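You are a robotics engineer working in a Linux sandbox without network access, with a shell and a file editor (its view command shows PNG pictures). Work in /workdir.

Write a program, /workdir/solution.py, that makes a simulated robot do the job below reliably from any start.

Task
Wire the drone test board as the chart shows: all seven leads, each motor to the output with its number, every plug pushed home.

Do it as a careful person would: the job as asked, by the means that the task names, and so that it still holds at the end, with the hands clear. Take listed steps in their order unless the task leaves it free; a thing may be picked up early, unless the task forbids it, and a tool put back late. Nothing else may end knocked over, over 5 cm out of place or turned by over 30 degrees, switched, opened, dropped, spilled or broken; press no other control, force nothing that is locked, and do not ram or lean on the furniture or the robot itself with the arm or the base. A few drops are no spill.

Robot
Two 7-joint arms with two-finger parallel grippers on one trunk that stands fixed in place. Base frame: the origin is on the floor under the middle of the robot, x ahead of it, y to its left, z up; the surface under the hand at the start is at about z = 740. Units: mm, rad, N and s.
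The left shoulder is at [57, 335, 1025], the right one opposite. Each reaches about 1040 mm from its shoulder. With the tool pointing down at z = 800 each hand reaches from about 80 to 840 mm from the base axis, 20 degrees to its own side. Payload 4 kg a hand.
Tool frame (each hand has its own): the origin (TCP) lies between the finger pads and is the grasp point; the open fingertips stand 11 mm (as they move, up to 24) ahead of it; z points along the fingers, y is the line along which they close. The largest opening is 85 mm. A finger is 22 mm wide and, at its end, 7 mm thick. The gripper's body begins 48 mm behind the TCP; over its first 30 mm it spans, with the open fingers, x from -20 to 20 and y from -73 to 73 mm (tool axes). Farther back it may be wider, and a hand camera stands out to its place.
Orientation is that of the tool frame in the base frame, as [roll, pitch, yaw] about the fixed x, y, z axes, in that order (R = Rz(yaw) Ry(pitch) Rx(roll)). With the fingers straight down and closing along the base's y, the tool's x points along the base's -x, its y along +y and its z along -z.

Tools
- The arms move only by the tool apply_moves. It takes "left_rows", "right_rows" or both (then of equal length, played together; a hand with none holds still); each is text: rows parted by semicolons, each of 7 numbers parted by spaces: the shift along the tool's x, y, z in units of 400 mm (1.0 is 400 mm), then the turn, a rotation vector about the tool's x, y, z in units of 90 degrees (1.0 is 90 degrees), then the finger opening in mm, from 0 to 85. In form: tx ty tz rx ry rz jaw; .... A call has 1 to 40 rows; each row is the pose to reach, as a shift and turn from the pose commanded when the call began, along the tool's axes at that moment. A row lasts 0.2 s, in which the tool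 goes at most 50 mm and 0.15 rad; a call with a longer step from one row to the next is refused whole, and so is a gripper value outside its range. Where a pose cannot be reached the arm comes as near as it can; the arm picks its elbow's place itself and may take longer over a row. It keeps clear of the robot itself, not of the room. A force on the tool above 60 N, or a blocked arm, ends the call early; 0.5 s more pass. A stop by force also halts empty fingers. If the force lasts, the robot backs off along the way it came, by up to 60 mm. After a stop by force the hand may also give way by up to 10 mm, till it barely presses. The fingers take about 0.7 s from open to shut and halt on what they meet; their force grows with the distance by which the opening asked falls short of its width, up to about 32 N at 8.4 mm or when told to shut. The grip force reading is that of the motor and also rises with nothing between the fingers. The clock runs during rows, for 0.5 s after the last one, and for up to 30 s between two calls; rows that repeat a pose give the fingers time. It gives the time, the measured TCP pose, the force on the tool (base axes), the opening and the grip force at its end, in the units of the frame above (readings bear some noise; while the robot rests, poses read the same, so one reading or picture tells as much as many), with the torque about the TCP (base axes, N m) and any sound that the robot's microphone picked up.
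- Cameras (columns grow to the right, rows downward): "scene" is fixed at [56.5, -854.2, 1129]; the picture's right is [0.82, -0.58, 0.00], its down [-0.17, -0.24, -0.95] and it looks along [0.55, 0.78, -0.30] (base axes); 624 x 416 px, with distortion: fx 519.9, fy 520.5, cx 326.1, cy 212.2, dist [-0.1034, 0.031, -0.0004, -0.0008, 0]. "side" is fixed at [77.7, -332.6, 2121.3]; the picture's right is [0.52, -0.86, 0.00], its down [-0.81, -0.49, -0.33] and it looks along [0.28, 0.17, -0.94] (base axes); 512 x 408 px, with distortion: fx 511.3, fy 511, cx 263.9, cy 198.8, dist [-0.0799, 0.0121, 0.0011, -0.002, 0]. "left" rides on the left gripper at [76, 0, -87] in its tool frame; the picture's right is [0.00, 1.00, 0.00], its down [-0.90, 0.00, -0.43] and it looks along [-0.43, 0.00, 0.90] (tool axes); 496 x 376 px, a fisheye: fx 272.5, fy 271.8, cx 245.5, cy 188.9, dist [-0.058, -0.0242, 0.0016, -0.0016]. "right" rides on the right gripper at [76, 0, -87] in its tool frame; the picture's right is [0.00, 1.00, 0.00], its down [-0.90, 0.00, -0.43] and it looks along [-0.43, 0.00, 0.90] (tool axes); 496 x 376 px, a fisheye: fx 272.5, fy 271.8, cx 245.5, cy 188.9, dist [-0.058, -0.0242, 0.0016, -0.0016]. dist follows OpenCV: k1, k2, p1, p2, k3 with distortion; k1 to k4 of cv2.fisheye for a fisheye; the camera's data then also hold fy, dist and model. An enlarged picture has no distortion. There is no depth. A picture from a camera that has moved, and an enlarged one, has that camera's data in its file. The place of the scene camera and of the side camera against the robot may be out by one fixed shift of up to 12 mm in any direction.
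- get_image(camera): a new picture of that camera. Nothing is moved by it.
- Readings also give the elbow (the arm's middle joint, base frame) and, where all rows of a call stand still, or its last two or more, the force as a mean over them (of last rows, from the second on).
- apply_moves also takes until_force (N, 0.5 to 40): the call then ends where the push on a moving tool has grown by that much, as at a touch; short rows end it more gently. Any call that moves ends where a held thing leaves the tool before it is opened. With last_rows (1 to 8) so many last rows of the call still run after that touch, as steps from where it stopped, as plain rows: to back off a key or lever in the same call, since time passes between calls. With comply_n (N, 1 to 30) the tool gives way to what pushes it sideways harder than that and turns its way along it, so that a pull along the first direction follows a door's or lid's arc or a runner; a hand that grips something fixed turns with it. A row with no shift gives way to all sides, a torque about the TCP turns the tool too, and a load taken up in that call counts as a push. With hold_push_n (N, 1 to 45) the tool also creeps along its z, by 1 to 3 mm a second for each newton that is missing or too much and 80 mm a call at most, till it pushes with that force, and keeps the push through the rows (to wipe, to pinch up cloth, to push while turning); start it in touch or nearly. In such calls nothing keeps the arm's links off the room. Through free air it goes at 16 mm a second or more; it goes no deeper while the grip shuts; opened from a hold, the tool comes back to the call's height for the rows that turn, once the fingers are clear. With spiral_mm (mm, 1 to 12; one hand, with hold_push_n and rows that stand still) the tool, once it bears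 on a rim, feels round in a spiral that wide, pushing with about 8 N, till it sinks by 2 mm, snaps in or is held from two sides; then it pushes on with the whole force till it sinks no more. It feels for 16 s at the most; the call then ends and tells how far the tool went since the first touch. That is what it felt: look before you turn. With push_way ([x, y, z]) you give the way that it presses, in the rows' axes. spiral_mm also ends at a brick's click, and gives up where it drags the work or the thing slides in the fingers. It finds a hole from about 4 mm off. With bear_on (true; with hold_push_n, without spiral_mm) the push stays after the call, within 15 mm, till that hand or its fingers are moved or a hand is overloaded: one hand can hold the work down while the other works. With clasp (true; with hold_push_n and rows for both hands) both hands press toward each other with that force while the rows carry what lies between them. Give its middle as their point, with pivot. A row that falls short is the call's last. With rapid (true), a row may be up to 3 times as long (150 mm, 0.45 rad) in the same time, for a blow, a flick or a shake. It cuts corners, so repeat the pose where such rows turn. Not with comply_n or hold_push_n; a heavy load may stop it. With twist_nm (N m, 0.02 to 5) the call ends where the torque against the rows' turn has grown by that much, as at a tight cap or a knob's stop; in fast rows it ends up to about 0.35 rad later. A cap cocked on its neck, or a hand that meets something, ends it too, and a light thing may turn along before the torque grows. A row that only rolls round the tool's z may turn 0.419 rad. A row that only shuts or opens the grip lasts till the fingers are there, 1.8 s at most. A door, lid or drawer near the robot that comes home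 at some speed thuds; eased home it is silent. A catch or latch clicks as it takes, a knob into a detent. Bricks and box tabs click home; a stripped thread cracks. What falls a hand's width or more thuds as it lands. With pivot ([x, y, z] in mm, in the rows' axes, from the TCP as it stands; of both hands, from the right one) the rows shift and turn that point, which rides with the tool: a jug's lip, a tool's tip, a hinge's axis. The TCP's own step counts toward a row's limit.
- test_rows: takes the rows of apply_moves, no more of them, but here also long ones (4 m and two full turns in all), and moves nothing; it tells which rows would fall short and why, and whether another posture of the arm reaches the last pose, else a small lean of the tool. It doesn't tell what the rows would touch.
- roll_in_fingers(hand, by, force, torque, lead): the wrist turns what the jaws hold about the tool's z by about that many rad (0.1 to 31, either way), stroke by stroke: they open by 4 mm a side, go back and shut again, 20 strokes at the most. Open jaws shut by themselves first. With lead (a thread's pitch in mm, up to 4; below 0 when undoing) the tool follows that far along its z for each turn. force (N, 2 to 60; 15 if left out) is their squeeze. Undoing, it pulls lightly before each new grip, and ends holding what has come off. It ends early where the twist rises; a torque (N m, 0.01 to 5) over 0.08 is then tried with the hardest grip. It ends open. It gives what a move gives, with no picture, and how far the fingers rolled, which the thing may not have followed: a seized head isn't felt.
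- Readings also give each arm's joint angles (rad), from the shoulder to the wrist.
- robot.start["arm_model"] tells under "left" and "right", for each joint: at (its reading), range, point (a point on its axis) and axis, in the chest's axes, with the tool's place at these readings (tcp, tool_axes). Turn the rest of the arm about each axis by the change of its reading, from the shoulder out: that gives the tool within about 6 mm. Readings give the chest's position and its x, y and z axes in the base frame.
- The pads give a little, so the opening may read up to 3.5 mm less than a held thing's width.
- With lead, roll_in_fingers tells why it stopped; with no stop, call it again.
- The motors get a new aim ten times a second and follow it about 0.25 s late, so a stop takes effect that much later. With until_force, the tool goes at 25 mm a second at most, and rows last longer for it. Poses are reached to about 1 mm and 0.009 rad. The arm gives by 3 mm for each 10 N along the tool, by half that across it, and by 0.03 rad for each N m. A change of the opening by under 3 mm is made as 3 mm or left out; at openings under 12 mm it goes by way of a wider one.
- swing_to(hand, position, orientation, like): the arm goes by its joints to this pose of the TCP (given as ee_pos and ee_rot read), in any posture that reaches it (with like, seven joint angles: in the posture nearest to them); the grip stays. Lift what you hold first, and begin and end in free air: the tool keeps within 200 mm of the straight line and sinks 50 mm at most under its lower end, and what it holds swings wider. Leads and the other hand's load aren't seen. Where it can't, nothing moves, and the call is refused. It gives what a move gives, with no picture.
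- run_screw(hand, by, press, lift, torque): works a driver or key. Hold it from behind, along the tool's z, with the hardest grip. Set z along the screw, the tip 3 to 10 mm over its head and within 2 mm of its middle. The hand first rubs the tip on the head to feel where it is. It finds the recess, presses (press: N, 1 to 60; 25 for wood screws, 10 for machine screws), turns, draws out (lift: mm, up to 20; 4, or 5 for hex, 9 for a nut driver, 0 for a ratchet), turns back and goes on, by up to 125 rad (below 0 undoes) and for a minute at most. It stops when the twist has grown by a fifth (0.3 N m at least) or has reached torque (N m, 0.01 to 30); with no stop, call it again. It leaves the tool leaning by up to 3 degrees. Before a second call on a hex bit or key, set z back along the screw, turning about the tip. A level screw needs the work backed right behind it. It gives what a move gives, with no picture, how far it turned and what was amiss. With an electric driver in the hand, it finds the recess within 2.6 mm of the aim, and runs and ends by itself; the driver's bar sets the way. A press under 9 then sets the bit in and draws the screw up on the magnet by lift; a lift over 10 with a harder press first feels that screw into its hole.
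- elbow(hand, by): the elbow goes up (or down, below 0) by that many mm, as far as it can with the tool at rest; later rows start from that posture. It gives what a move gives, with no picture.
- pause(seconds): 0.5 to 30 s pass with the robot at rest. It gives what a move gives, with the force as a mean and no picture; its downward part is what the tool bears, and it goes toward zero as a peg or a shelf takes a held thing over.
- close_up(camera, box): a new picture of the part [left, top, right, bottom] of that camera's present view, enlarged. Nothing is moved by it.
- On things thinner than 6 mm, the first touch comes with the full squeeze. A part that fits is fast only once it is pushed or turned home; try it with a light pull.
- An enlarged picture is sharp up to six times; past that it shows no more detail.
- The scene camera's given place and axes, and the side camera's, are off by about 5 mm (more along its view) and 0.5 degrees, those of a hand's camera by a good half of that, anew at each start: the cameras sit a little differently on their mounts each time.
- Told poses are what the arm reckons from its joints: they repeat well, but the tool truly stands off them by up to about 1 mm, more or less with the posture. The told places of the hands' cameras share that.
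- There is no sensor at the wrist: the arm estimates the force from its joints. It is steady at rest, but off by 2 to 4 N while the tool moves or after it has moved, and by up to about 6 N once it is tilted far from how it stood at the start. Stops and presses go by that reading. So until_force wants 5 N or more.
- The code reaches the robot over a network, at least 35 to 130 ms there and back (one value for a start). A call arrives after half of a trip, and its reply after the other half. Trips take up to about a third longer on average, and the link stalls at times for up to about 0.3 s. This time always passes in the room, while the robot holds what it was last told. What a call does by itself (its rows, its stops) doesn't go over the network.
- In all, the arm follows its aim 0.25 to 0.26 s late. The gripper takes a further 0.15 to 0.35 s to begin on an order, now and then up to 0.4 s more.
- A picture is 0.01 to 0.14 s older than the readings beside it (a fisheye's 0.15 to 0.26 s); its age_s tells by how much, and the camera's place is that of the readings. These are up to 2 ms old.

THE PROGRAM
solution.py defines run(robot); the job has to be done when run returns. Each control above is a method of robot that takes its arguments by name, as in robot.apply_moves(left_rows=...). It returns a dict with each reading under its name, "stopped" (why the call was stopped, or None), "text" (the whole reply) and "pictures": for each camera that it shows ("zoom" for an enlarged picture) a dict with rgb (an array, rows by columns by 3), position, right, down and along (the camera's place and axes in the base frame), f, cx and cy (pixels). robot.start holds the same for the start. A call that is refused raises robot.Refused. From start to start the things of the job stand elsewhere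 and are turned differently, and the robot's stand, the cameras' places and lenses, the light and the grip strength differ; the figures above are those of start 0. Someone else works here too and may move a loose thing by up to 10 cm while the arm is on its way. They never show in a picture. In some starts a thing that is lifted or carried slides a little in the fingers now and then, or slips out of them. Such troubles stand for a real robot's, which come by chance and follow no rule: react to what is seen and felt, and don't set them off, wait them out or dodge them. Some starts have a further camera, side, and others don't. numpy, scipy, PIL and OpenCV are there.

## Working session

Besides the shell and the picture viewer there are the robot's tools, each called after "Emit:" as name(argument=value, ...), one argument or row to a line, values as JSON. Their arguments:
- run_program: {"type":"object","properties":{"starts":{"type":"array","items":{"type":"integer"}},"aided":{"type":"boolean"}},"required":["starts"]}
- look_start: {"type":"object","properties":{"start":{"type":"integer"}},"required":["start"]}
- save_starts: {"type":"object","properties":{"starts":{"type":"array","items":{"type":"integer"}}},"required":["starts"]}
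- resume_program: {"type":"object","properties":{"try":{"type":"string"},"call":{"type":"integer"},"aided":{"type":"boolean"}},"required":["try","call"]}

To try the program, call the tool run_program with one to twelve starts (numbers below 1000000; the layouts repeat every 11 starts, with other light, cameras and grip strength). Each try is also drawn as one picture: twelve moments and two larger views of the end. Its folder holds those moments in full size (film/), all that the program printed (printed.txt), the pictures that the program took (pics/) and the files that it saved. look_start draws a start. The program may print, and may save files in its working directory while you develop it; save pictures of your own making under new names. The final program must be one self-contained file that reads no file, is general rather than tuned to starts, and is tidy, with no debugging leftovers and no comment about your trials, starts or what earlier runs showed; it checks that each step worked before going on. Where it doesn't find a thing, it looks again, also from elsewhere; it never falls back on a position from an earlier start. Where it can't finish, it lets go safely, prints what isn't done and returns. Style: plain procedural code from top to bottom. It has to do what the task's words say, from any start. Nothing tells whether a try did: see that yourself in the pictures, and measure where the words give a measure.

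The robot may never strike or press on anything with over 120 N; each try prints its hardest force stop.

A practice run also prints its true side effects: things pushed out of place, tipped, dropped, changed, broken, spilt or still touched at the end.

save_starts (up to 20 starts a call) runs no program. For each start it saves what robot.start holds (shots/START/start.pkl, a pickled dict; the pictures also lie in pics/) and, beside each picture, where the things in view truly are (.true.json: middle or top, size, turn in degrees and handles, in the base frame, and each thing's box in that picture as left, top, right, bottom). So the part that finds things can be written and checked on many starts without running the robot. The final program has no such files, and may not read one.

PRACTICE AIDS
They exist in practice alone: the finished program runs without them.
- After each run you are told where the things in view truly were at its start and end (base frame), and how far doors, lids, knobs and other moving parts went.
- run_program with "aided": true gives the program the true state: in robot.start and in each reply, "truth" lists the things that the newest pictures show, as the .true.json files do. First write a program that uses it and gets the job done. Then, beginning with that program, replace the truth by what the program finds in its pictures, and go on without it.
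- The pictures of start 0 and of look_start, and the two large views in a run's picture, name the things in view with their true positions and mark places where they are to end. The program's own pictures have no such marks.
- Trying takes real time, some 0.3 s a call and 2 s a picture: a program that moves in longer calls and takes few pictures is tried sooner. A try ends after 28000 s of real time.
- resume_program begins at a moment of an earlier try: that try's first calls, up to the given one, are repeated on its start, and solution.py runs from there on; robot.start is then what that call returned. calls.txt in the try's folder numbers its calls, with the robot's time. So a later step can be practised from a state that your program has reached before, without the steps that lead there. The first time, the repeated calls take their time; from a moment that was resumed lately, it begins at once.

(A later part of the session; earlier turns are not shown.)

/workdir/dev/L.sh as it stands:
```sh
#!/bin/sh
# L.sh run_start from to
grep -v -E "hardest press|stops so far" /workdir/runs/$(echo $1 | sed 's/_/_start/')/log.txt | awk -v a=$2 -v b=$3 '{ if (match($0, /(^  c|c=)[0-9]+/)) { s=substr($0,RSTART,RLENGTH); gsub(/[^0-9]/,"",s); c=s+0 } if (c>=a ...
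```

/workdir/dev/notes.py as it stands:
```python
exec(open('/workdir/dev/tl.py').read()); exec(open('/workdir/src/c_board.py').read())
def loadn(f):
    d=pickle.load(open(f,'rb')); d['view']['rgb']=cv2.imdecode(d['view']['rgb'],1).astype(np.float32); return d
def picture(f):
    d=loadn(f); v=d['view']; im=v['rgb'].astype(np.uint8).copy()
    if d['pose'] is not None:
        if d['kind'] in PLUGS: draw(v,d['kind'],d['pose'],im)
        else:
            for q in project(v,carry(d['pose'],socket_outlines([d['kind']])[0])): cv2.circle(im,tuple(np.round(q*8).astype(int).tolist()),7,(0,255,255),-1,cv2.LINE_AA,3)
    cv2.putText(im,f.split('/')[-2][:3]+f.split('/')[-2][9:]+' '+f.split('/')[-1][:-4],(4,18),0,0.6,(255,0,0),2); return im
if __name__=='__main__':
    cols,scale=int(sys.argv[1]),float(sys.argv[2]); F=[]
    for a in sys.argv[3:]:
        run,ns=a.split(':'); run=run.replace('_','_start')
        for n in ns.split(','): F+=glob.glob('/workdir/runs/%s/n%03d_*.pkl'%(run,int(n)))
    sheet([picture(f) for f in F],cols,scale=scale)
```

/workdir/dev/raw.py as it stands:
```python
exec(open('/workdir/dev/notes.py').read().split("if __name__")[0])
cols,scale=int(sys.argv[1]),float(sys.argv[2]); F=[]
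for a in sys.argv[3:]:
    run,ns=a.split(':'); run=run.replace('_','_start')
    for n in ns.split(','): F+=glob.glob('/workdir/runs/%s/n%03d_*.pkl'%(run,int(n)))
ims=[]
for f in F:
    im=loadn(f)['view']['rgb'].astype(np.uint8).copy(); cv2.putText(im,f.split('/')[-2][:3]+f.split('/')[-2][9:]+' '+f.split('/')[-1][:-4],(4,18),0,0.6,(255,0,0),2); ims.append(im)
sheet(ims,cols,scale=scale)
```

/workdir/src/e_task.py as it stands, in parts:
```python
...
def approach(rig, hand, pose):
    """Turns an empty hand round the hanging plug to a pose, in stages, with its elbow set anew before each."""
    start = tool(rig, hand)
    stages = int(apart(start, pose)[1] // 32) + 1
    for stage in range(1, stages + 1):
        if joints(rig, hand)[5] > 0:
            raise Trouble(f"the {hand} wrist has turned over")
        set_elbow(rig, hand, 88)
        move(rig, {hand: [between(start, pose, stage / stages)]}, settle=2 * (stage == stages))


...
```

```bash
cd /workdir; sed -n 294,316p runs/028_start3/log.txt | sed -E 's/ +/ /g; s/\[ /[/g' | cut -c1-200; ls runs/028_start3/pics | head -4; ls runs/023_start6/pics/*true* 2>/dev/null | tail -1; grep -B8 "seated OUT 2" runs/023_start6/log.txt | grep -E "push|eased" | sed -E 's/ +/ /g; s/\[ /[/g'
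```

```text
 >> stopped in row 3 (right hand): it sank and bears again, or is held from two sides; the commanded pose is now the measured one
t=456.5 c=247 spiral tip=[-3.25 0.64 -2.76] force=[-1. 0.1 -1. ]
 c248 t=457.5 apply r [605.2 6.8 812.4] q=[1.6 -1.2 -1.5 -1.7] sw=78 F=[-1.2, -2.0, 7.1] w=20.8
t=457.5 c=248 push tip=[-3.22 0.61 -2.81] force=[-2.3 -1.8 6.3] tilt=[0.62 1.26 0.3 ]
 c249 t=458.5 apply r [605.9 6.4 812.4] q=[1.6 -1.2 -1.5 -1.7] sw=78 F=[-3.4, -3.6, 12.8] w=20.8
t=458.5 c=249 push tip=[-2.91 0.66 -2.89] force=[-4.5 -3.4 12. ] tilt=[0.53 0.86 0.24]
 c250 t=459.5 apply r [605.4 6.3 811.8] q=[1.6 -1.2 -1.5 -1.7] sw=78 F=[-3.8, -3.1, 17.8] w=20.8
t=459.5 c=250 push tip=[-3.22 0.62 -3.45] force=[-4.9 -2.9 17. ] tilt=[-0.05 0.29 -0.13]
 c251 t=460.5 apply r [605.5 6.3 811. ] q=[1.6 -1.2 -1.5 -1.7] sw=78 F=[-3.7, -2.7, 23.2] w=20.8
t=460.5 c=251 push tip=[-3.12 0.56 -4.25] force=[-4.8 -2.5 22.4] tilt=[-0.16 0.57 -0.08]
 c252 t=461.5 apply r [605.7 6.4 808.8] q=[1.6 -1.2 -1.5 -1.7] sw=78 F=[-3.3, -2.3, 27.3] w=20.8
t=461.5 c=252 push tip=[-2.92 0.76 -6.45] force=[-4.4 -2.1 26.5] tilt=[-0.1 0.57 0.08]
 c253 t=462.5 apply r [605.5 6.4 808.8] q=[1.6 -1.2 -1.5 -1.7] sw=77 F=[-3.2, -3.0, 32.3] w=20.8
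t=462.5 c=253 push tip=[-3. 0.83 -6.43] force=[-4.3 -2.8 31.5] tilt=[-0.26 0.57 0.16]
 c254 t=463.5 apply r [605.6 7. 807.6] q=[1.6 -1.2 -1.5 -1.7] sw=77 F=[-1.5, -2.7, 36.0] w=20.8
 >> heard: snap
t=463.5 c=254 push tip=[-3.01 1.05 -7.65] force=[-2.6 -2.5 35.2] tilt=[-0.35 0.75 0.15]
 c255 t=464.5 apply r [605.7 6.8 808.8] q=[1.6 -1.2 -1.5 -1.7] sw=78 F=[-0.6, -2.2, 3.6] w=20.8
t=464.5 c=255 eased tip=[-2.91 0.85 -6.45] force=[-1.7 -2. 2.8] grip=40.6
 c256 t=465.7 apply r [605.9 7.6 807.5] q=[1.6 -1.2 -1.5 -1.7] sw=78 F=[0.5, -1.4, 0.0] w=34.8
 c257 t=467.5 apply r [536.8 8. 967.7] q=[1.6 -1.5 -1.7 -1.7] sw=77 F=[0.6, -0.4, 1.3] w=34.8
 c258 t=470.1 apply r [504.3 -310.3 965. ] q=[1.6 -2. -1.7 -1. ] sw=82 F=[-0.7, -0.4, -0.7] w=34.8
t=470.1 c=258 seated OUT 2 
000_left.json
000_left.png
000_right.json
000_right.png
t=745.9 c=398 push tip=[-0.34 -0.37 -9.24] force=[-2.9 -2.6 22.3] tilt=[-0.25 0.33 0.09]
t=746.9 c=399 eased tip=[-0.31 -0.35 -9.16] force=[-1.6 -0.7 0.5] grip=44.1
```

View /workdir/runs/028_start3/film.png

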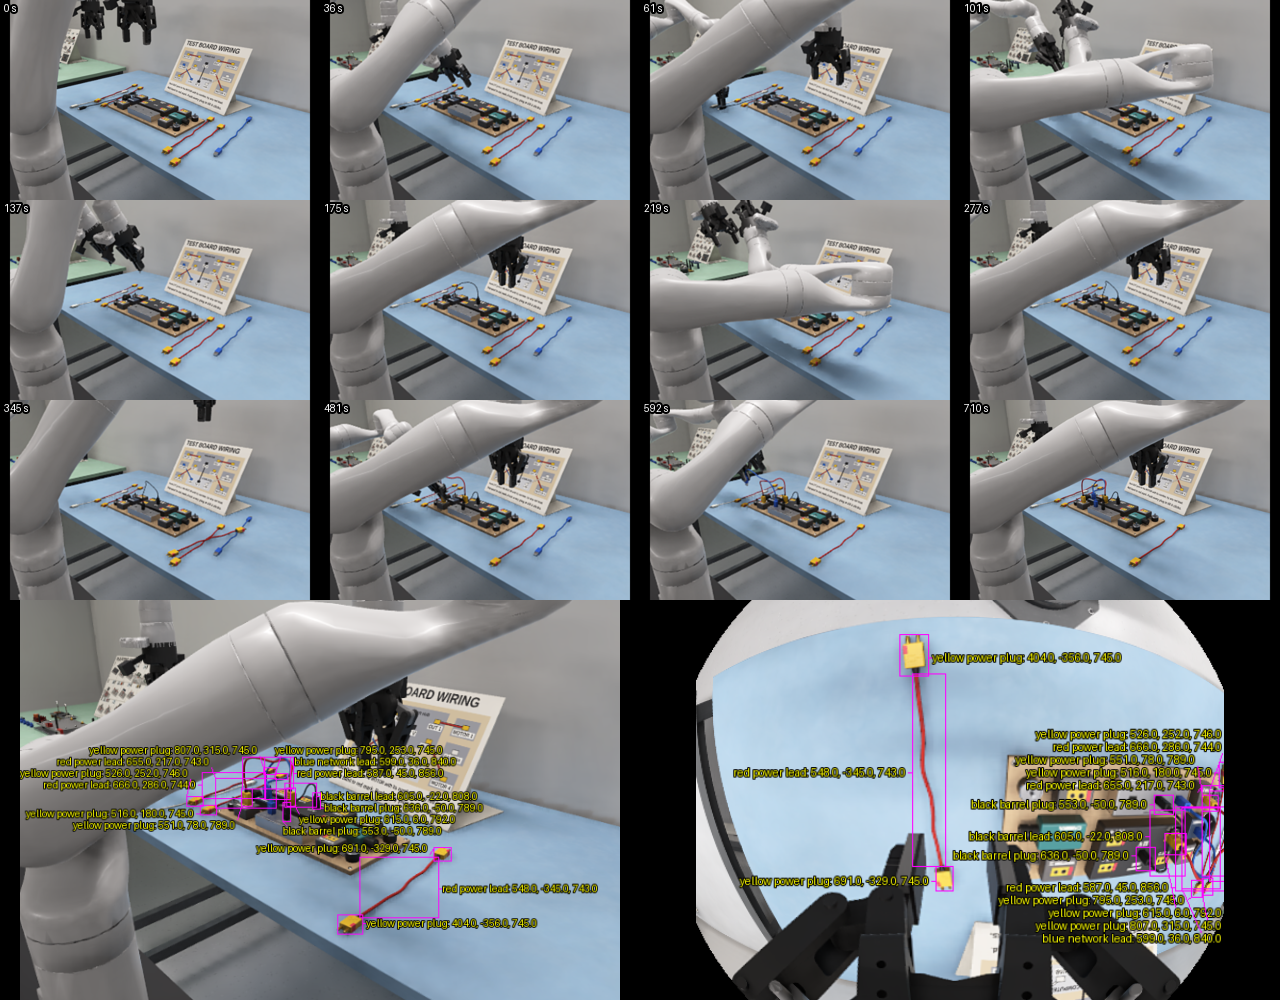

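```bash
cd /workdir; for r in 028_start3 028_start5 028_start6 028_start9 023_start5 023_start6 023_start7 023_start8; do grep -h "socket OUT 2" runs/$r/log.txt | head -1 | sed "s/^/$r /" | cut -c1-90; done; python3 dev/raw.py 4 0.65 $(for r in 028_3 028_5 028_6 028_9 023_5 023_6 023_7 023_8; do echo $r:$(grep -h "socket OUT 2" runs/$(echo $r | sed s/_/_start/)/log.txt | head -1 | cut -c2-4); done); dev/L.sh 028_3 236 246 170
```

```text
028_start3 n055 t=443.0 c=244 socket OUT 2 share=0.97 off=[ 0.35 -0.16 -0.1 ]
028_start5 n056 t=445.7 c=236 socket OUT 2 share=0.88 off=[ 0.46  0.24 -0.01]
028_start6 n049 t=400.7 c=217 socket OUT 2 share=0.92 off=[0.46 0.5  0.13]
028_start9 n060 t=472.7 c=252 socket OUT 2 share=0.88 off=[0.19 0.59 0.24]
023_start5 n094 t=685.8 c=384 socket OUT 2 share=0.88 off=[0.37 0.18 0.12]
023_start6 n095 t=738.8 c=392 socket OUT 2 share=0.92 off=[ 0.16  1.13 -0.06]
023_start7 n097 t=710.0 c=400 socket OUT 2 share=0.88 off=[0.24 0.74 0.19]
023_start8 n093 t=630.7 c=376 socket OUT 2 share=0.98 off=[0.32 0.4  0.32]
 c236 t=428.1 l [471.3 -30.9 1160.6] q=[2.1 1.2 -1. 0.2] sw=86 w=20.8 | r [452.6 -66. 956. ] q=[1.8 -2.1 -1.3 0.3] sw=92 w=21.3
 c237 t=433.4 l [459.2 94.4 941.2] q=[1.8 -2.2 -1. 0.4] sw=76 w=21.3 | r [460.6 -94.6 940.6] q=[1.8 -2. -1.2 0.2] sw=92 w=21.3
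 c238 t=437.0 l [503.8 88.7 979.7] q=[1.9 -2.1 -0.9 -1.5] sw=22 w=21.3 | r [502.2 -87.6 980.9] q=[1.9 -1.8 -1.2 -1.7] sw=46 w=21.3
n052 t=437.0 c=239 held red at [510.8 88.9 963.9] axis [0. 0. -1.] yaw -0 TRUE [-0.2 0.1 0.9] tilt 0/0 share=0.93 moved=[0. 0.1 0.2 -0.3 -0. 0.1] grip=[-0.1 0.2 -0.1 -0.4
n053 t=437.0 c=240 held red at [509.2 -87.8 965.4] axis [0.01 -0. -1. ] yaw 0 TRUE [-1.8 -0.2 1.4] tilt 1/1 share=0.72 moved=[-0.2 0. 0.4 -0.1 -0.1 -0. ] grip=[-0.2 -0.2 
 c241 t=439.5 l [583. 175.6 876. ] q=[2. -1.7 -0.6 -1.7] sw=24 w=21.3 | r [608.5 4.5 858.8] q=[1.6 -1.5 -1.2 -1.7] sw=52 w=20.8
 c242 t=441.2 elbow 'right', 'by': -110.13871599403373} r [608.7 4.7 859.1] q=[1.6 -1.2 -1.6 -1.7] sw=80 w=20.8
 c243 t=443.0 r [608.8 6.3 827.2] q=[1.6 -1.2 -1.5 -1.7] sw=81 w=20.8
n054 t=443.0 c=244 held red at [615.7 5.8 811.3] axis [-0. 0.01 -1. ] yaw -0 TRUE [-1.3 0.2 1.3] tilt 2/0 share=0.54 moved=[-0.1 0.1 0.4 -0.4 -0. 0. ] grip=[-0.2 -0.1 -0.
n055 t=443.0 c=244 socket OUT 2 share=0.97 off=[0.35 -0.16 -0.1 ]
 c245 t=445.0 r [609.3 5.7 817.1] q=[1.6 -1.2 -1.5 -1.7] sw=80 w=20.8
t=445.0 c=245 above tip=[0.37 -0.1 1.79]
 c246 t=446.0 r [609.1 5.7 816.6] q=[1.6 -1.2 -1.5 -1.7] sw=80 w=20.8
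t=446.0 c=246 push tip=[0.56 -0.04 1.36] force=[-3.9 -3.4 15.1] tilt=[-0.01 0.11 0.08]
```

View /workdir/v/a.png

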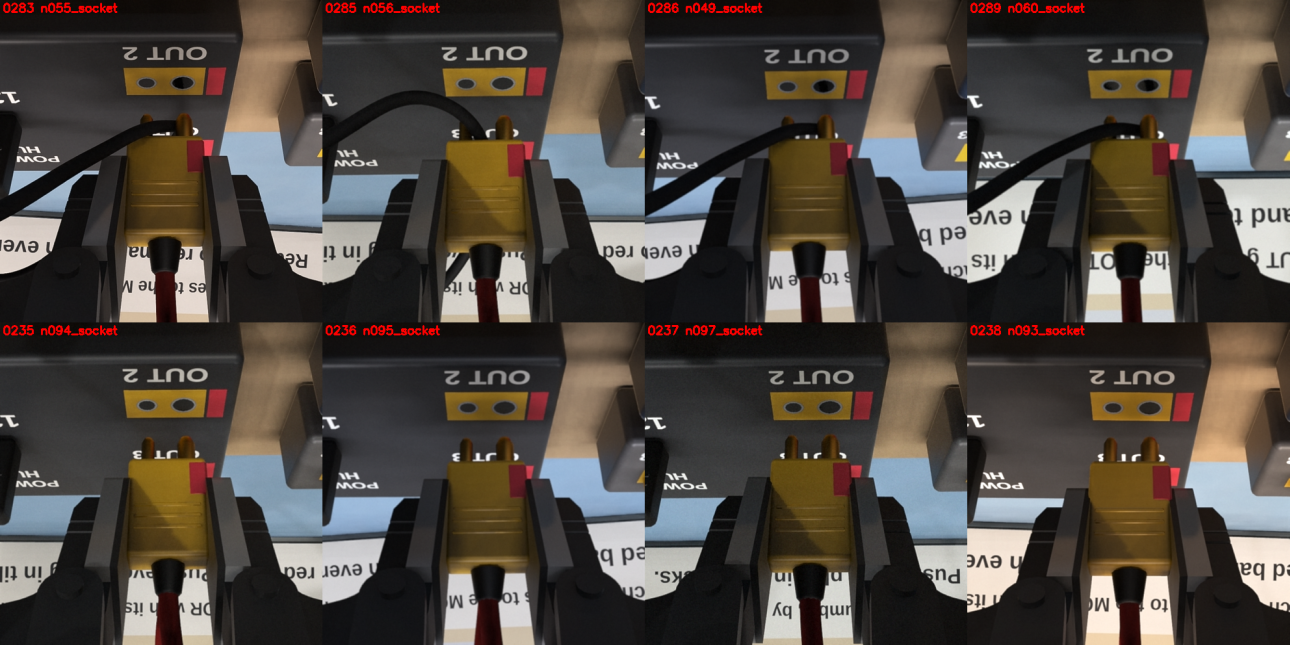

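```bash
cd /workdir; f(){ grep -A400 "seated computer" runs/$(echo $1 | sed s/_/_start/)/log.txt | grep survey | head -$2 | tail -1 | cut -c2-4; }; python3 dev/raw.py 3 0.85 028_3:$(f 028_3 2) 028_5:$(f 028_5 2) 028_9:$(f 028_9 2) 023_5:$(f 023_5 2) 023_6:$(f 023_6 2) 023_5:$(f 023_5 4); dev/L.sh 023_5 376 383 170 | grep -v "^n0"
```

```text
 c376 t=670.5 l [446.4 66.7 955.3] q=[1.8 -2. -1.3 0.2] sw=91 w=20.8 | r [459.6 30.4 1161.1] q=[2.2 1.2 -1.1 0.2] sw=81 w=20.8
 c377 t=675.7 l [460.1 94.2 940.5] q=[1.8 -2. -1.2 0.2] sw=94 w=20.8 | r [459. -93.1 939.7] q=[1.9 -2.2 -1.1 0.3] sw=81 w=21.2
 c378 t=679.3 l [502.3 88.2 981.3] q=[1.9 -1.8 -1.2 -1.7] sw=46 w=21.2 | r [502.7 -88.6 980.9] q=[1.9 -2. -1. -1.6] sw=29 w=21.2
 c381 t=681.9 l [582.9 175.9 875.9] q=[2. -1.5 -1.1 -1.7] sw=52 w=21.2 | r [608.1 6.8 860.6] q=[1.6 -1.7 -1. -1.7] sw=37 w=21.2
 c382 t=684.0 elbow 'right', 'by': -154.2887914099222} r [608.1 6. 860.4] q=[1.6 -1.3 -1.5 -1.7] sw=79 w=21.2
 c383 t=685.8 r [607.7 6.9 827.5] q=[1.6 -1.2 -1.5 -1.7] sw=79 w=21.2
```

View /workdir/v/a.png

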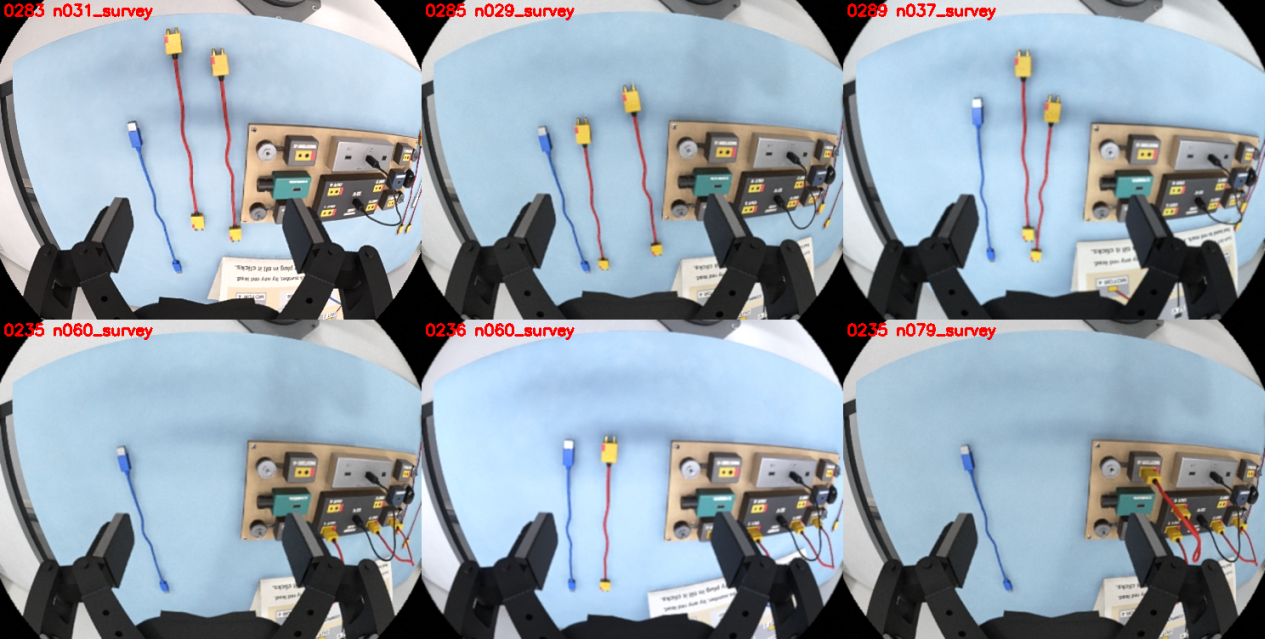

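```bash
cd /workdir; cat > dev/depth.py <<'E'
import sys,re,numpy as np
NOSE={'red':9.7,'black':9.5,'white':9.0,'blue':13.5}; D={}
for f in sys.argv[1:]:
    kind=None
    for l in open(f):
        m=re.search(r' held (red|black|white|blue)( across)?',l)
        if m: kind=m.group(1); k2=m.group(0)[6:]
        m=re.search(r'eased tip=\[([^]]*)\]',l)
        if m: D.setdefault(k2,[]).append(float(m.group(1).split()[2])+NOSE[kind])
for k,v in D.items(): v=np.sort(v); print(k,len(v),'median %.1f'%np.median(v),'low',v[:3].round(1),'high',v[-8:].round(1))
E
python3 dev/depth.py runs/02[2378]*/log.txt; grep -n -m3 -B14 "90 degrees short" runs/028_start7/log.txt | sed -E 's/ F=\[[^]]*\]//g; s/ +/ /g; s/\[ /[/g' | cut -c1-220 | head -36
```

```text
red 73 median -0.3 low [-2.4 -1.6 -1.5] high [0.9 0.9 1.3 1.4 2.3 3.1 3.2 3.2]
black 35 median -1.0 low [-3.3 -2.1 -1.7] high [0.2 0.2 0.2 0.3 0.4 0.6 0.6 0.8]
white 24 median -0.7 low [-1.8 -1.6 -1.5] high [-0.5 -0.4 -0.4 -0.2  0.2  0.2  0.6  1.1]
blue 21 median 0.3 low [-1.4 -1.3 -1.1] high [0.4 0.5 0.5 0.5 0.6 0.7 0.7 1.2]
white across 6 median 0.2 low [-1.7 -1.5 -0.1] high [-1.7 -1.5 -0.1  0.5  0.6  2. ]
blue across 6 median -0.1 low [-1.1 -0.2 -0.1] high [-1.1 -0.2 -0.1 -0.   0.1  0.1]
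157- c132 t=229.2 apply r [760.6 -270.7 844.1] q=[0.4 -1.8 -1.7 -0.3] sw=80 w=34.8
158-n029 t=229.2 c=133 lying red at [769. -267.5 745.3] axis [0.8 0.61 -0.02] yaw -143 TRUE [0.8 1. -0.5] tilt 89/89 merits=[1.17 1.17 1.16 0.47 0.5 0.49] edge=False band=1.03
159-t=229.2 c=133 room rooms=[0. 0. 0. 0. 0. 0. 0. 0. 0. 0.] shift=0
160-FAULT far end
161- c134 t=234.8 apply r [769.1 -267.6 781.1] q=[0.5 -1.8 -1.6 -2.8] sw=76 w=34.8
162- c135 t=237.4 apply {'until_force': 8} r [769. -266.7 764.1] q=[0.4 -1.8 -1.6 -2.8] sw=76 w=34.8
163- c136 t=238.8 apply r [768.3 -266.2 764.8] q=[0.5 -1.8 -1.6 -2.8] sw=76 w=20.7
164- c137 t=241.8 apply r [669. -311.4 1089.1] q=[0.4 -2.1 -2. -2.8] sw=68 w=20.7
165- c138 t=244.0 apply r [448.6 -388.9 1087.4] q=[1.5 -2.7 -1.5 -2.8] sw=36 w=20.7
166- c139 t=246.4 apply r [449.7 -389.7 1087.7] q=[1.5 -2.5 -1.6 -2.1] sw=51 w=21.3
167- c140 t=249.9 apply r [449.6 -389.8 1088.4] q=[1.5 -3.1 -1.4 -3.1] sw=6 w=20.7
168- >> right hand out of reach, approached as far as the arm can: row 13 (row 13: joint 5, 7 at its end (1 is at the shoulder); short by 1.0 mm and 0.087 rad)
169- c141 t=250.7 apply r [450. -391. 1088.] q=[1.5 -3.1 -1.4 -3.1] sw=7 w=20.7
170- >> right hand out of reach, approached as far as the arm can: row 1 (row 1: joint 5, 7 at its end (1 is at the shoulder); short by 1.0 mm and 0.14 rad)
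171:t=250.7 c=141 TROUBLE the right hand ended 2 mm and 90 degrees short of its goal grip={'left': None, 'right': 'flat'} stuck=0
172- c142 t=252.3 pause {'seconds': 1} 
173- c143 t=253.5 apply l [504.8 310.2 964.7] q=[1.6 -2.1 -1.7 -1. ] sw=82 w=35.1
174- c144 t=254.7 apply r [449.1 -391.2 1089.9] q=[1.5 -3.1 -1.5 -3.1] sw=6 w=20.7
175- c145 t=255.9 apply r [450.2 -390.8 1089.8] q=[1.5 -3.1 -1.5 -3.1] sw=6 w=20.7
176- c146 t=258.7 apply r [450.5 -389.8 1089.5] q=[1.5 -3. -1.4 -2. ] sw=9 w=21.3
177- c147 t=261.4 apply r [450.4 -392.7 1089.1] q=[1.5 -3.1 -1.5 -3.1] sw=6 w=20.7
178- >> right hand out of reach, approached as far as the arm can: row 10 (row 10: joint 5, 7 at its end (1 is at the shoulder); short by 2.0 mm and 0.07 rad)
179:t=261.4 c=147 TROUBLE the right hand ended 3 mm and 90 degrees short of its goal grip={'left': None, 'right': 'flat'} stuck=0
--
181- c149 t=264.2 apply l [504.7 310.2 964.9] q=[1.6 -2. -1.7 -1. ] sw=82 w=35.1
182- c150 t=265.4 apply r [450.5 -392.5 1089.5] q=[1.5 -3.1 -1.5 -3.1] sw=6 w=20.7
183- c151 t=267.4 apply r [449.6 -390.3 1089.4] q=[1.5 -3.1 -1.4 -3. ] sw=6 w=20.7
184- c152 t=270.2 apply r [449.6 -388.9 1089.1] q=[1.5 -3. -1.5 -2. ] sw=9 w=21.3
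185- c153 t=273.6 apply r [449.3 -391.5 1089.3] q=[1.5 -3.1 -1.4 -3. ] sw=6 w=20.7
186- >> right hand out of reach, approached as far as the arm can: row 10 (row 10: joint 5, 7 at its end (1 is at the shoulder); short by 1.0 mm and 0.087 rad)
187-t=273.6 c=153 TROUBLE the right hand ended 2 mm and 91 degrees short of its goal grip={'left': None, 'right': 'flat'} stuck=1
188- c154 t=275.2 pause {'seconds': 1} 
189- c155 t=276.4 apply l [505.1 310.1 965.5] q=[1.6 -2. -1.7 -1. ] sw=82 w=35.1
190- c156 t=277.6 apply r [449.4 -391.4 1089.2] q=[1.5 -3.1 -1.5 -3. ] sw=6 w=20.7
191- c157 t=278.8 apply r [450.3 -391.1 1090. ] q=[1.5 -3.1 -1.5 -3. ] sw=6 w=20.7
192- c158 t=281.6 apply r [450.4 -389.8 1089.6] q=[1.5 -3. -1.5 -2. ] sw=10 w=21.3
```

```bash
cd /workdir; for s in 1 6 7 9; do echo "== $s"; grep -E " pose |FAULT|TROUBLE|seated" runs/028_start$s/log.txt | awk '/FAULT/{n++} n>=3 || /FAULT in plug_second.*(white|blue)/{p=1} p' | sed -E 's/.*pose away=([-0-9.]+) ahead=([-0-9.]+) aside=([-0-9.]+)/(\1 \2 \3)/; s/ grip=.*//; s/\{.*//; s/ the hanging plug//' | python3 -c "
import sys,re
print(re.sub(r'(\d)\.\d+',r'\1',' '.join(l.strip() for l in sys.stdin))[:1300])"; done
```

```text
== 1
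FAULT in plug_second t=1093 c=653 TROUBLE injected: the held thing left the tool (-41 17 -2) (25 -18 3) >> stopped in row 14 (right hand): the force on the tool changed by as much as was asked; the commanded pose now lies on the row's line, as far along as the tool got (18 -13 3) >> stopped in row 11 (right hand): the force on the tool changed by as much as was asked; the commanded pose now lies on the row's line, as far along as the tool got (16 -13 2) >> stopped in row 10 (right hand): the force on the tool changed by as much as was asked; the commanded pose now lies on the row's line, as far along as the tool got (16 -13 2) >> stopped in row 9 (right hand): the force on the tool changed by as much as was asked; the commanded pose now lies on the row's line, as far along as the tool got (16 -13 2) >> stopped in row 10 (right hand): the force on the tool changed by as much as was asked; the commanded pose now lies on the row's line, as far along as the tool got t=1331 c=775 TROUBLE does not come to hang straight t=1357 c=788 TROUBLE's pose is not to be made out (-50 13 -1) (26 -13 2) >> stopped in row 9 (right hand): the force on the tool changed by as much as was asked; the commanded pose now lies on the row's line, as far along as the tool got (26 -13 2) >> stopped in row 9 (r
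== 6
FAULT in plug_second t=560 c=309 TROUBLE injected: the held thing left the tool (-43 22 2) (27 -23 -3) >> stopped in row 14 (left hand): the force on the tool changed by as much as was asked; the commanded pose now lies on the row's line, as far along as the tool got (23 -16 -2) >> stopped in row 12 (left hand): the force on the tool changed by as much as was asked; the commanded pose now lies on the row's line, as far along as the tool got (22 -16 -3) >> stopped in row 10 (left hand): the force on the tool changed by as much as was asked; the commanded pose now lies on the row's line, as far along as the tool got (23 -16 -3) >> stopped in row 11 (left hand): the force on the tool changed by as much as was asked; the commanded pose now lies on the row's line, as far along as the tool got (22 -16 -2) >> stopped in row 11 (left hand): the force on the tool changed by as much as was asked; the commanded pose now lies on the row's line, as far along as the tool got t=794 c=431 TROUBLE does not come to hang straight (-47 16 0) (26 -16 -2) >> stopped in row 11 (left hand): the force on the tool changed by as much as was asked; the commanded pose now lies on the row's line, as far along as the tool got (25 -16 -2) >> stopped in row 11 (left hand): the force on the tool changed by as muc
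== 7
FAULT in plug_second t=477 c=269 TROUBLE injected: the held thing left the tool (-40 19 -2) (25 -21 3) >> stopped in row 14 (right hand): the force on the tool changed by as much as was asked; the commanded pose now lies on the row's line, as far along as the tool got (19 -12 2) >> stopped in row 11 (right hand): the force on the tool changed by as much as was asked; the commanded pose now lies on the row's line, as far along as the tool got (17 -12 2) >> stopped in row 10 (right hand): the force on the tool changed by as much as was asked; the commanded pose now lies on the row's line, as far along as the tool got (17 -12 2) >> stopped in row 11 (right hand): the force on the tool changed by as much as was asked; the commanded pose now lies on the row's line, as far along as the tool got (16 -12 2) >> stopped in row 11 (right hand): the force on the tool changed by as much as was asked; the commanded pose now lies on the row's line, as far along as the tool got t=704 c=384 TROUBLE does not come to hang straight (-48 12 -1) (25 -13 2) >> stopped in row 9 (right hand): the force on the tool changed by as much as was asked; the commanded pose now lies on the row's line, as far along as the tool got (25 -12 2) >> stopped in row 10 (right hand): the force on the tool changed by as mu
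== 9
FAULT in pick_up t=368 c=193 TROUBLE injected: the held thing left the tool (-0 -0 -0) (-5 -5 0) t=502 c=263 TROUBLE the right hand ended 9 mm and 1 degrees short of its goal t=528 c=280 seated MOTOR 2 (-19 0 0) (24 -3 -0) t=633 c=343 seated LAN FAULT in plug_second t=637 c=346 TROUBLE injected: the held thing left the tool (-44 23 2) (26 -24 -3) (28 -15 -2) >> stopped in row 11 (left hand): the force on the tool changed by as much as was asked; the commanded pose now lies on the row's line, as far along as the tool got (27 -15 -1) >> stopped in row 12 (left hand): the force on the tool changed by as much as was asked; the commanded pose now lies on the row's line, as far along as the tool got (27 -15 -2) >> stopped in row 9 (left hand): the force on the tool changed by as much as was asked; the commanded pose now lies on the row's line, as far along as the tool got (27 -15 -1) >> stopped in row 10 (left hand): the force on the tool changed by as much as was asked; the commanded pose now lies on the row's line, as far along as the tool got t=862 c=463 TROUBLE does not come to hang straight (-44 15 0) (26 -16 -1) >> stopped in row 12 (left hand): the force on the tool changed by as much as was asked; the commanded pose now lies on the row's line, as far along as the tool got (26 -
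```

```bash
cd /workdir; grep -E "lying|room|TROUBLE|FAULT" runs/028_start1/log.txt | head -24 | grep -v "None" | sed -E 's/ +/ /g; s/\[ /[/g; s/merits.*//; s/rooms=.*shift/shift/' | cut -c1-140;  grep -E " second | closer |TROUBLE|FAULT" runs/028_start2/log.txt | head -18 | sed -E 's/ +/ /g; s/\[ /[/g; s/grip=.*//' | cut -c1-160
```

```text
n003 t=63.2 c=26 lying black at [537.4 317.4 744.8] axis [-1. 0.07 -0.02] yaw -4 TRUE [0.3 -0.5 1.4] tilt 90/89 
t=63.2 c=26 room shift=0
n006 t=86.5 c=43 lying black at [533.6 326.5 744.9] axis [-0.99 0.12 -0.02] yaw -7 TRUE [0.1 -0.7 0.5] tilt 90/89 
t=86.5 c=43 room shift=-8
n009 t=105.0 c=56 lying black at [350.4 577.1 746.3] axis [-0.18 0.98 -0.01] yaw -79 
n010 t=112.2 c=60 lying black at [533.4 326.5 744.8] axis [-0.99 0.12 -0.01] yaw -7 TRUE [0.2 -0.6 0.3] tilt 90/89 
t=112.2 c=60 room shift=-4
n011 t=118.3 c=64 lying black 
n012 t=124.7 c=68 lying black at [818.4 299.5 745.2] axis [1. -0.08 -0.01] yaw -185 TRUE [-0.2 0.5 -1.4] tilt 90/89 
t=124.7 c=68 room shift=0
n013 t=131.3 c=72 lying black 
n016 t=141.7 c=79 lying black 
n017 t=147.5 c=83 lying black 
n020 t=156.9 c=90 lying black 
n021 t=163.6 c=94 lying black 
n022 t=170.5 c=98 lying black 
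n023 t=177.2 c=102 lying black 
n024 t=183.8 c=106 lying black 
n025 t=192.0 c=110 lying black 
n028 t=202.2 c=117 lying black 
n029 t=209.0 c=121 lying black 
n006 t=87.7 c=40 second black at [527.2 1.9 854.2] axis [-0.17 0.76 -0.63] yaw -233 share=0.29 band=-0.02
t=87.7 c=40 TROUBLE the hanging plug's pose is not to be made out 
n009 t=113.8 c=51 second black at [443.9 16.9 800.4] axis [-0. 0.03 -1. ] yaw 88 TRUE [0.9 -1.1 -0.7] tilt 1/2 share=0.88 band=0.01
n010 t=120.8 c=55 closer black at [443.8 16.2 800.9] axis [-0. 0.03 -1. ] yaw 89 TRUE [0.2 -2.3 -0.1] tilt 1/2 share=0.85
n014 t=145.7 c=69 second black at [454.5 28.1 912.8] axis [-0.04 -0.18 -0.98] yaw -107 TRUE [1.6 -1. -1.5] tilt 11/11 share=0.71 band=-0.04
n015 t=155.9 c=73 closer black at [454.2 29.6 914. ] axis [-0.05 -0.18 -0.98] yaw -108 TRUE [0.5 -0.3 -0.1] tilt 11/11 share=0.76
FAULT in turn_down {'right': 'black', 'left': 'black'} {'left': 'good', 'right': 'good'}
t=165.2 c=80 TROUBLE injected: the held thing left the tool 
n019 t=203.5 c=96 second black at [489.5 -65.6 998.3] axis [0.26 0.88 -0.4 ] yaw -204 TRUE [0.9 -6.6 -2.8] tilt 4/66 share=0.33 band=-0.03
t=203.5 c=96 TROUBLE the hanging plug's pose is not to be made out 
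n022 t=233.1 c=109 second black at [531.1 -97.9 897.3] axis [0.06 -1. -0.06] yaw 89 share=0.24 band=0.02
t=233.1 c=109 TROUBLE the hanging plug's pose is not to be made out 
n025 t=260.4 c=122 second black at [488.3 -65.3 1005.3] axis [0.06 0.05 -1. ] yaw 33 TRUE [-1.5 -0.7 -0.6] tilt 4/4 share=0.86 band=-0.02
n028 t=274.9 c=130 second black at [502.8 -42.2 996.8] axis [-0.01 0.92 -0.4 ] yaw -185 TRUE [1. -7.1 -2.8] tilt 4/66 share=0.38 band=-0.03
t=274.9 c=130 TROUBLE the hanging plug's pose is not to be made out 
n034 t=362.4 c=164 second black at [443.8 11.9 839.1] axis [0.73 0.28 -0.63] yaw -197 TRUE [2.4 -0.4 -0.2] tilt 51/51 share=0.92 band=-0.05
n037 t=401.7 c=183 second black at [443.7 14.5 821.3] axis [0.21 0.27 -0.94] yaw -202 TRUE [2.4 -0.6 -1.3] tilt 20/20 share=0.86 band=0.02
n040 t=416.7 c=191 second black at [479.1 -7.3 820.9] axis [0.32 -0.04 -0.95] yaw -257 TRUE [2.1 -1.7 -1.3] tilt 19/19 share=0.9 band=0.01
```

```bash
cd /workdir; grep -E "room|TROUBLE|FAULT" runs/028_start1/log.txt | head -18 | sed -E 's/ +/ /g; s/\[ /[/g; s/grip=.*//; s/rooms=.*shift/shift/' | cut -c1-100 | tr '\n' '|'; echo; dev/L.sh 028_1 27 30 150; dev/L.sh 028_1 44 47 150; python3 dev/raw.py 4 0.62 028_1:3,6,10,11 028_2:4,5,17,18,26,27,28,3
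```

```text
t=63.2 c=26 room shift=0|FAULT in pick_up {'right': 'black', 'left': 'black'} {'left': 'flat', 'right': None}|t=73.0 c=32 TROUBLE injected: the held thing left the tool |t=86.5 c=43 room shift=-8|t=90.4 c=45 TROUBLE the fingers missed the lying plug |t=112.2 c=60 room shift=-4|t=124.7 c=68 room shift=0|t=221.9 c=129 room shift=-4|t=225.8 c=131 TROUBLE the fingers missed the lying plug |t=251.5 c=147 room shift=0|t=263.9 c=155 room shift=-4|t=361.1 c=216 room shift=-4|t=365.1 c=218 TROUBLE the fingers missed the lying plug |t=393.1 c=237 room shift=0|t=405.7 c=245 room shift=-4|t=488.4 c=298 room shift=-4|t=492.2 c=300 TROUBLE the fingers missed the lying plug |t=518.1 c=316 room shift=0|
 c27 t=65.4 l [537.1 317.5 781.6] q=[1.7 -1.8 -1.4 -1. ] sw=78 w=24.9
 c28 t=67.1 {'until_force': 8} l [537.7 317.5 765.8] q=[1.7 -1.7 -1.4 -1. ] sw=78 w=24.9
 c29 t=68.5 l [537.8 317.5 766.1] q=[1.7 -1.7 -1.4 -1. ] sw=78 w=13.2
FAULT in pick_up {'right': 'black', 'left': 'black'} {'left': 'flat', 'right': None}
INJECT left 4
 c30 t=70.7 l [598.9 312.8 955.8] q=[1.3 -2. -1.7 -0.7] sw=79 w=40.0
 >> heard: thud
 c44 t=88.7 l [541.8 325.2 784.8] q=[1.7 -1.8 -1.4 -0.9] sw=74 w=25.2
 c45 t=90.4 {'until_force': 8} l [542.3 324.4 774.5] q=[1.7 -1.8 -1.4 -0.9] sw=73 w=25.2
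 >> stopped in row 5 (left hand): the force on the tool changed by as much as was asked; the commanded pose now lies on the row's line, as far along a
t=90.4 c=45 TROUBLE the fingers missed the lying plug grip={'left': None, 'right': None} stuck=1
 c46 t=92.0 pause {'seconds': 1} 
 c47 t=93.1 l [542.4 324.7 774.5] q=[1.7 -1.8 -1.4 -0.9] sw=73 w=35.3
```

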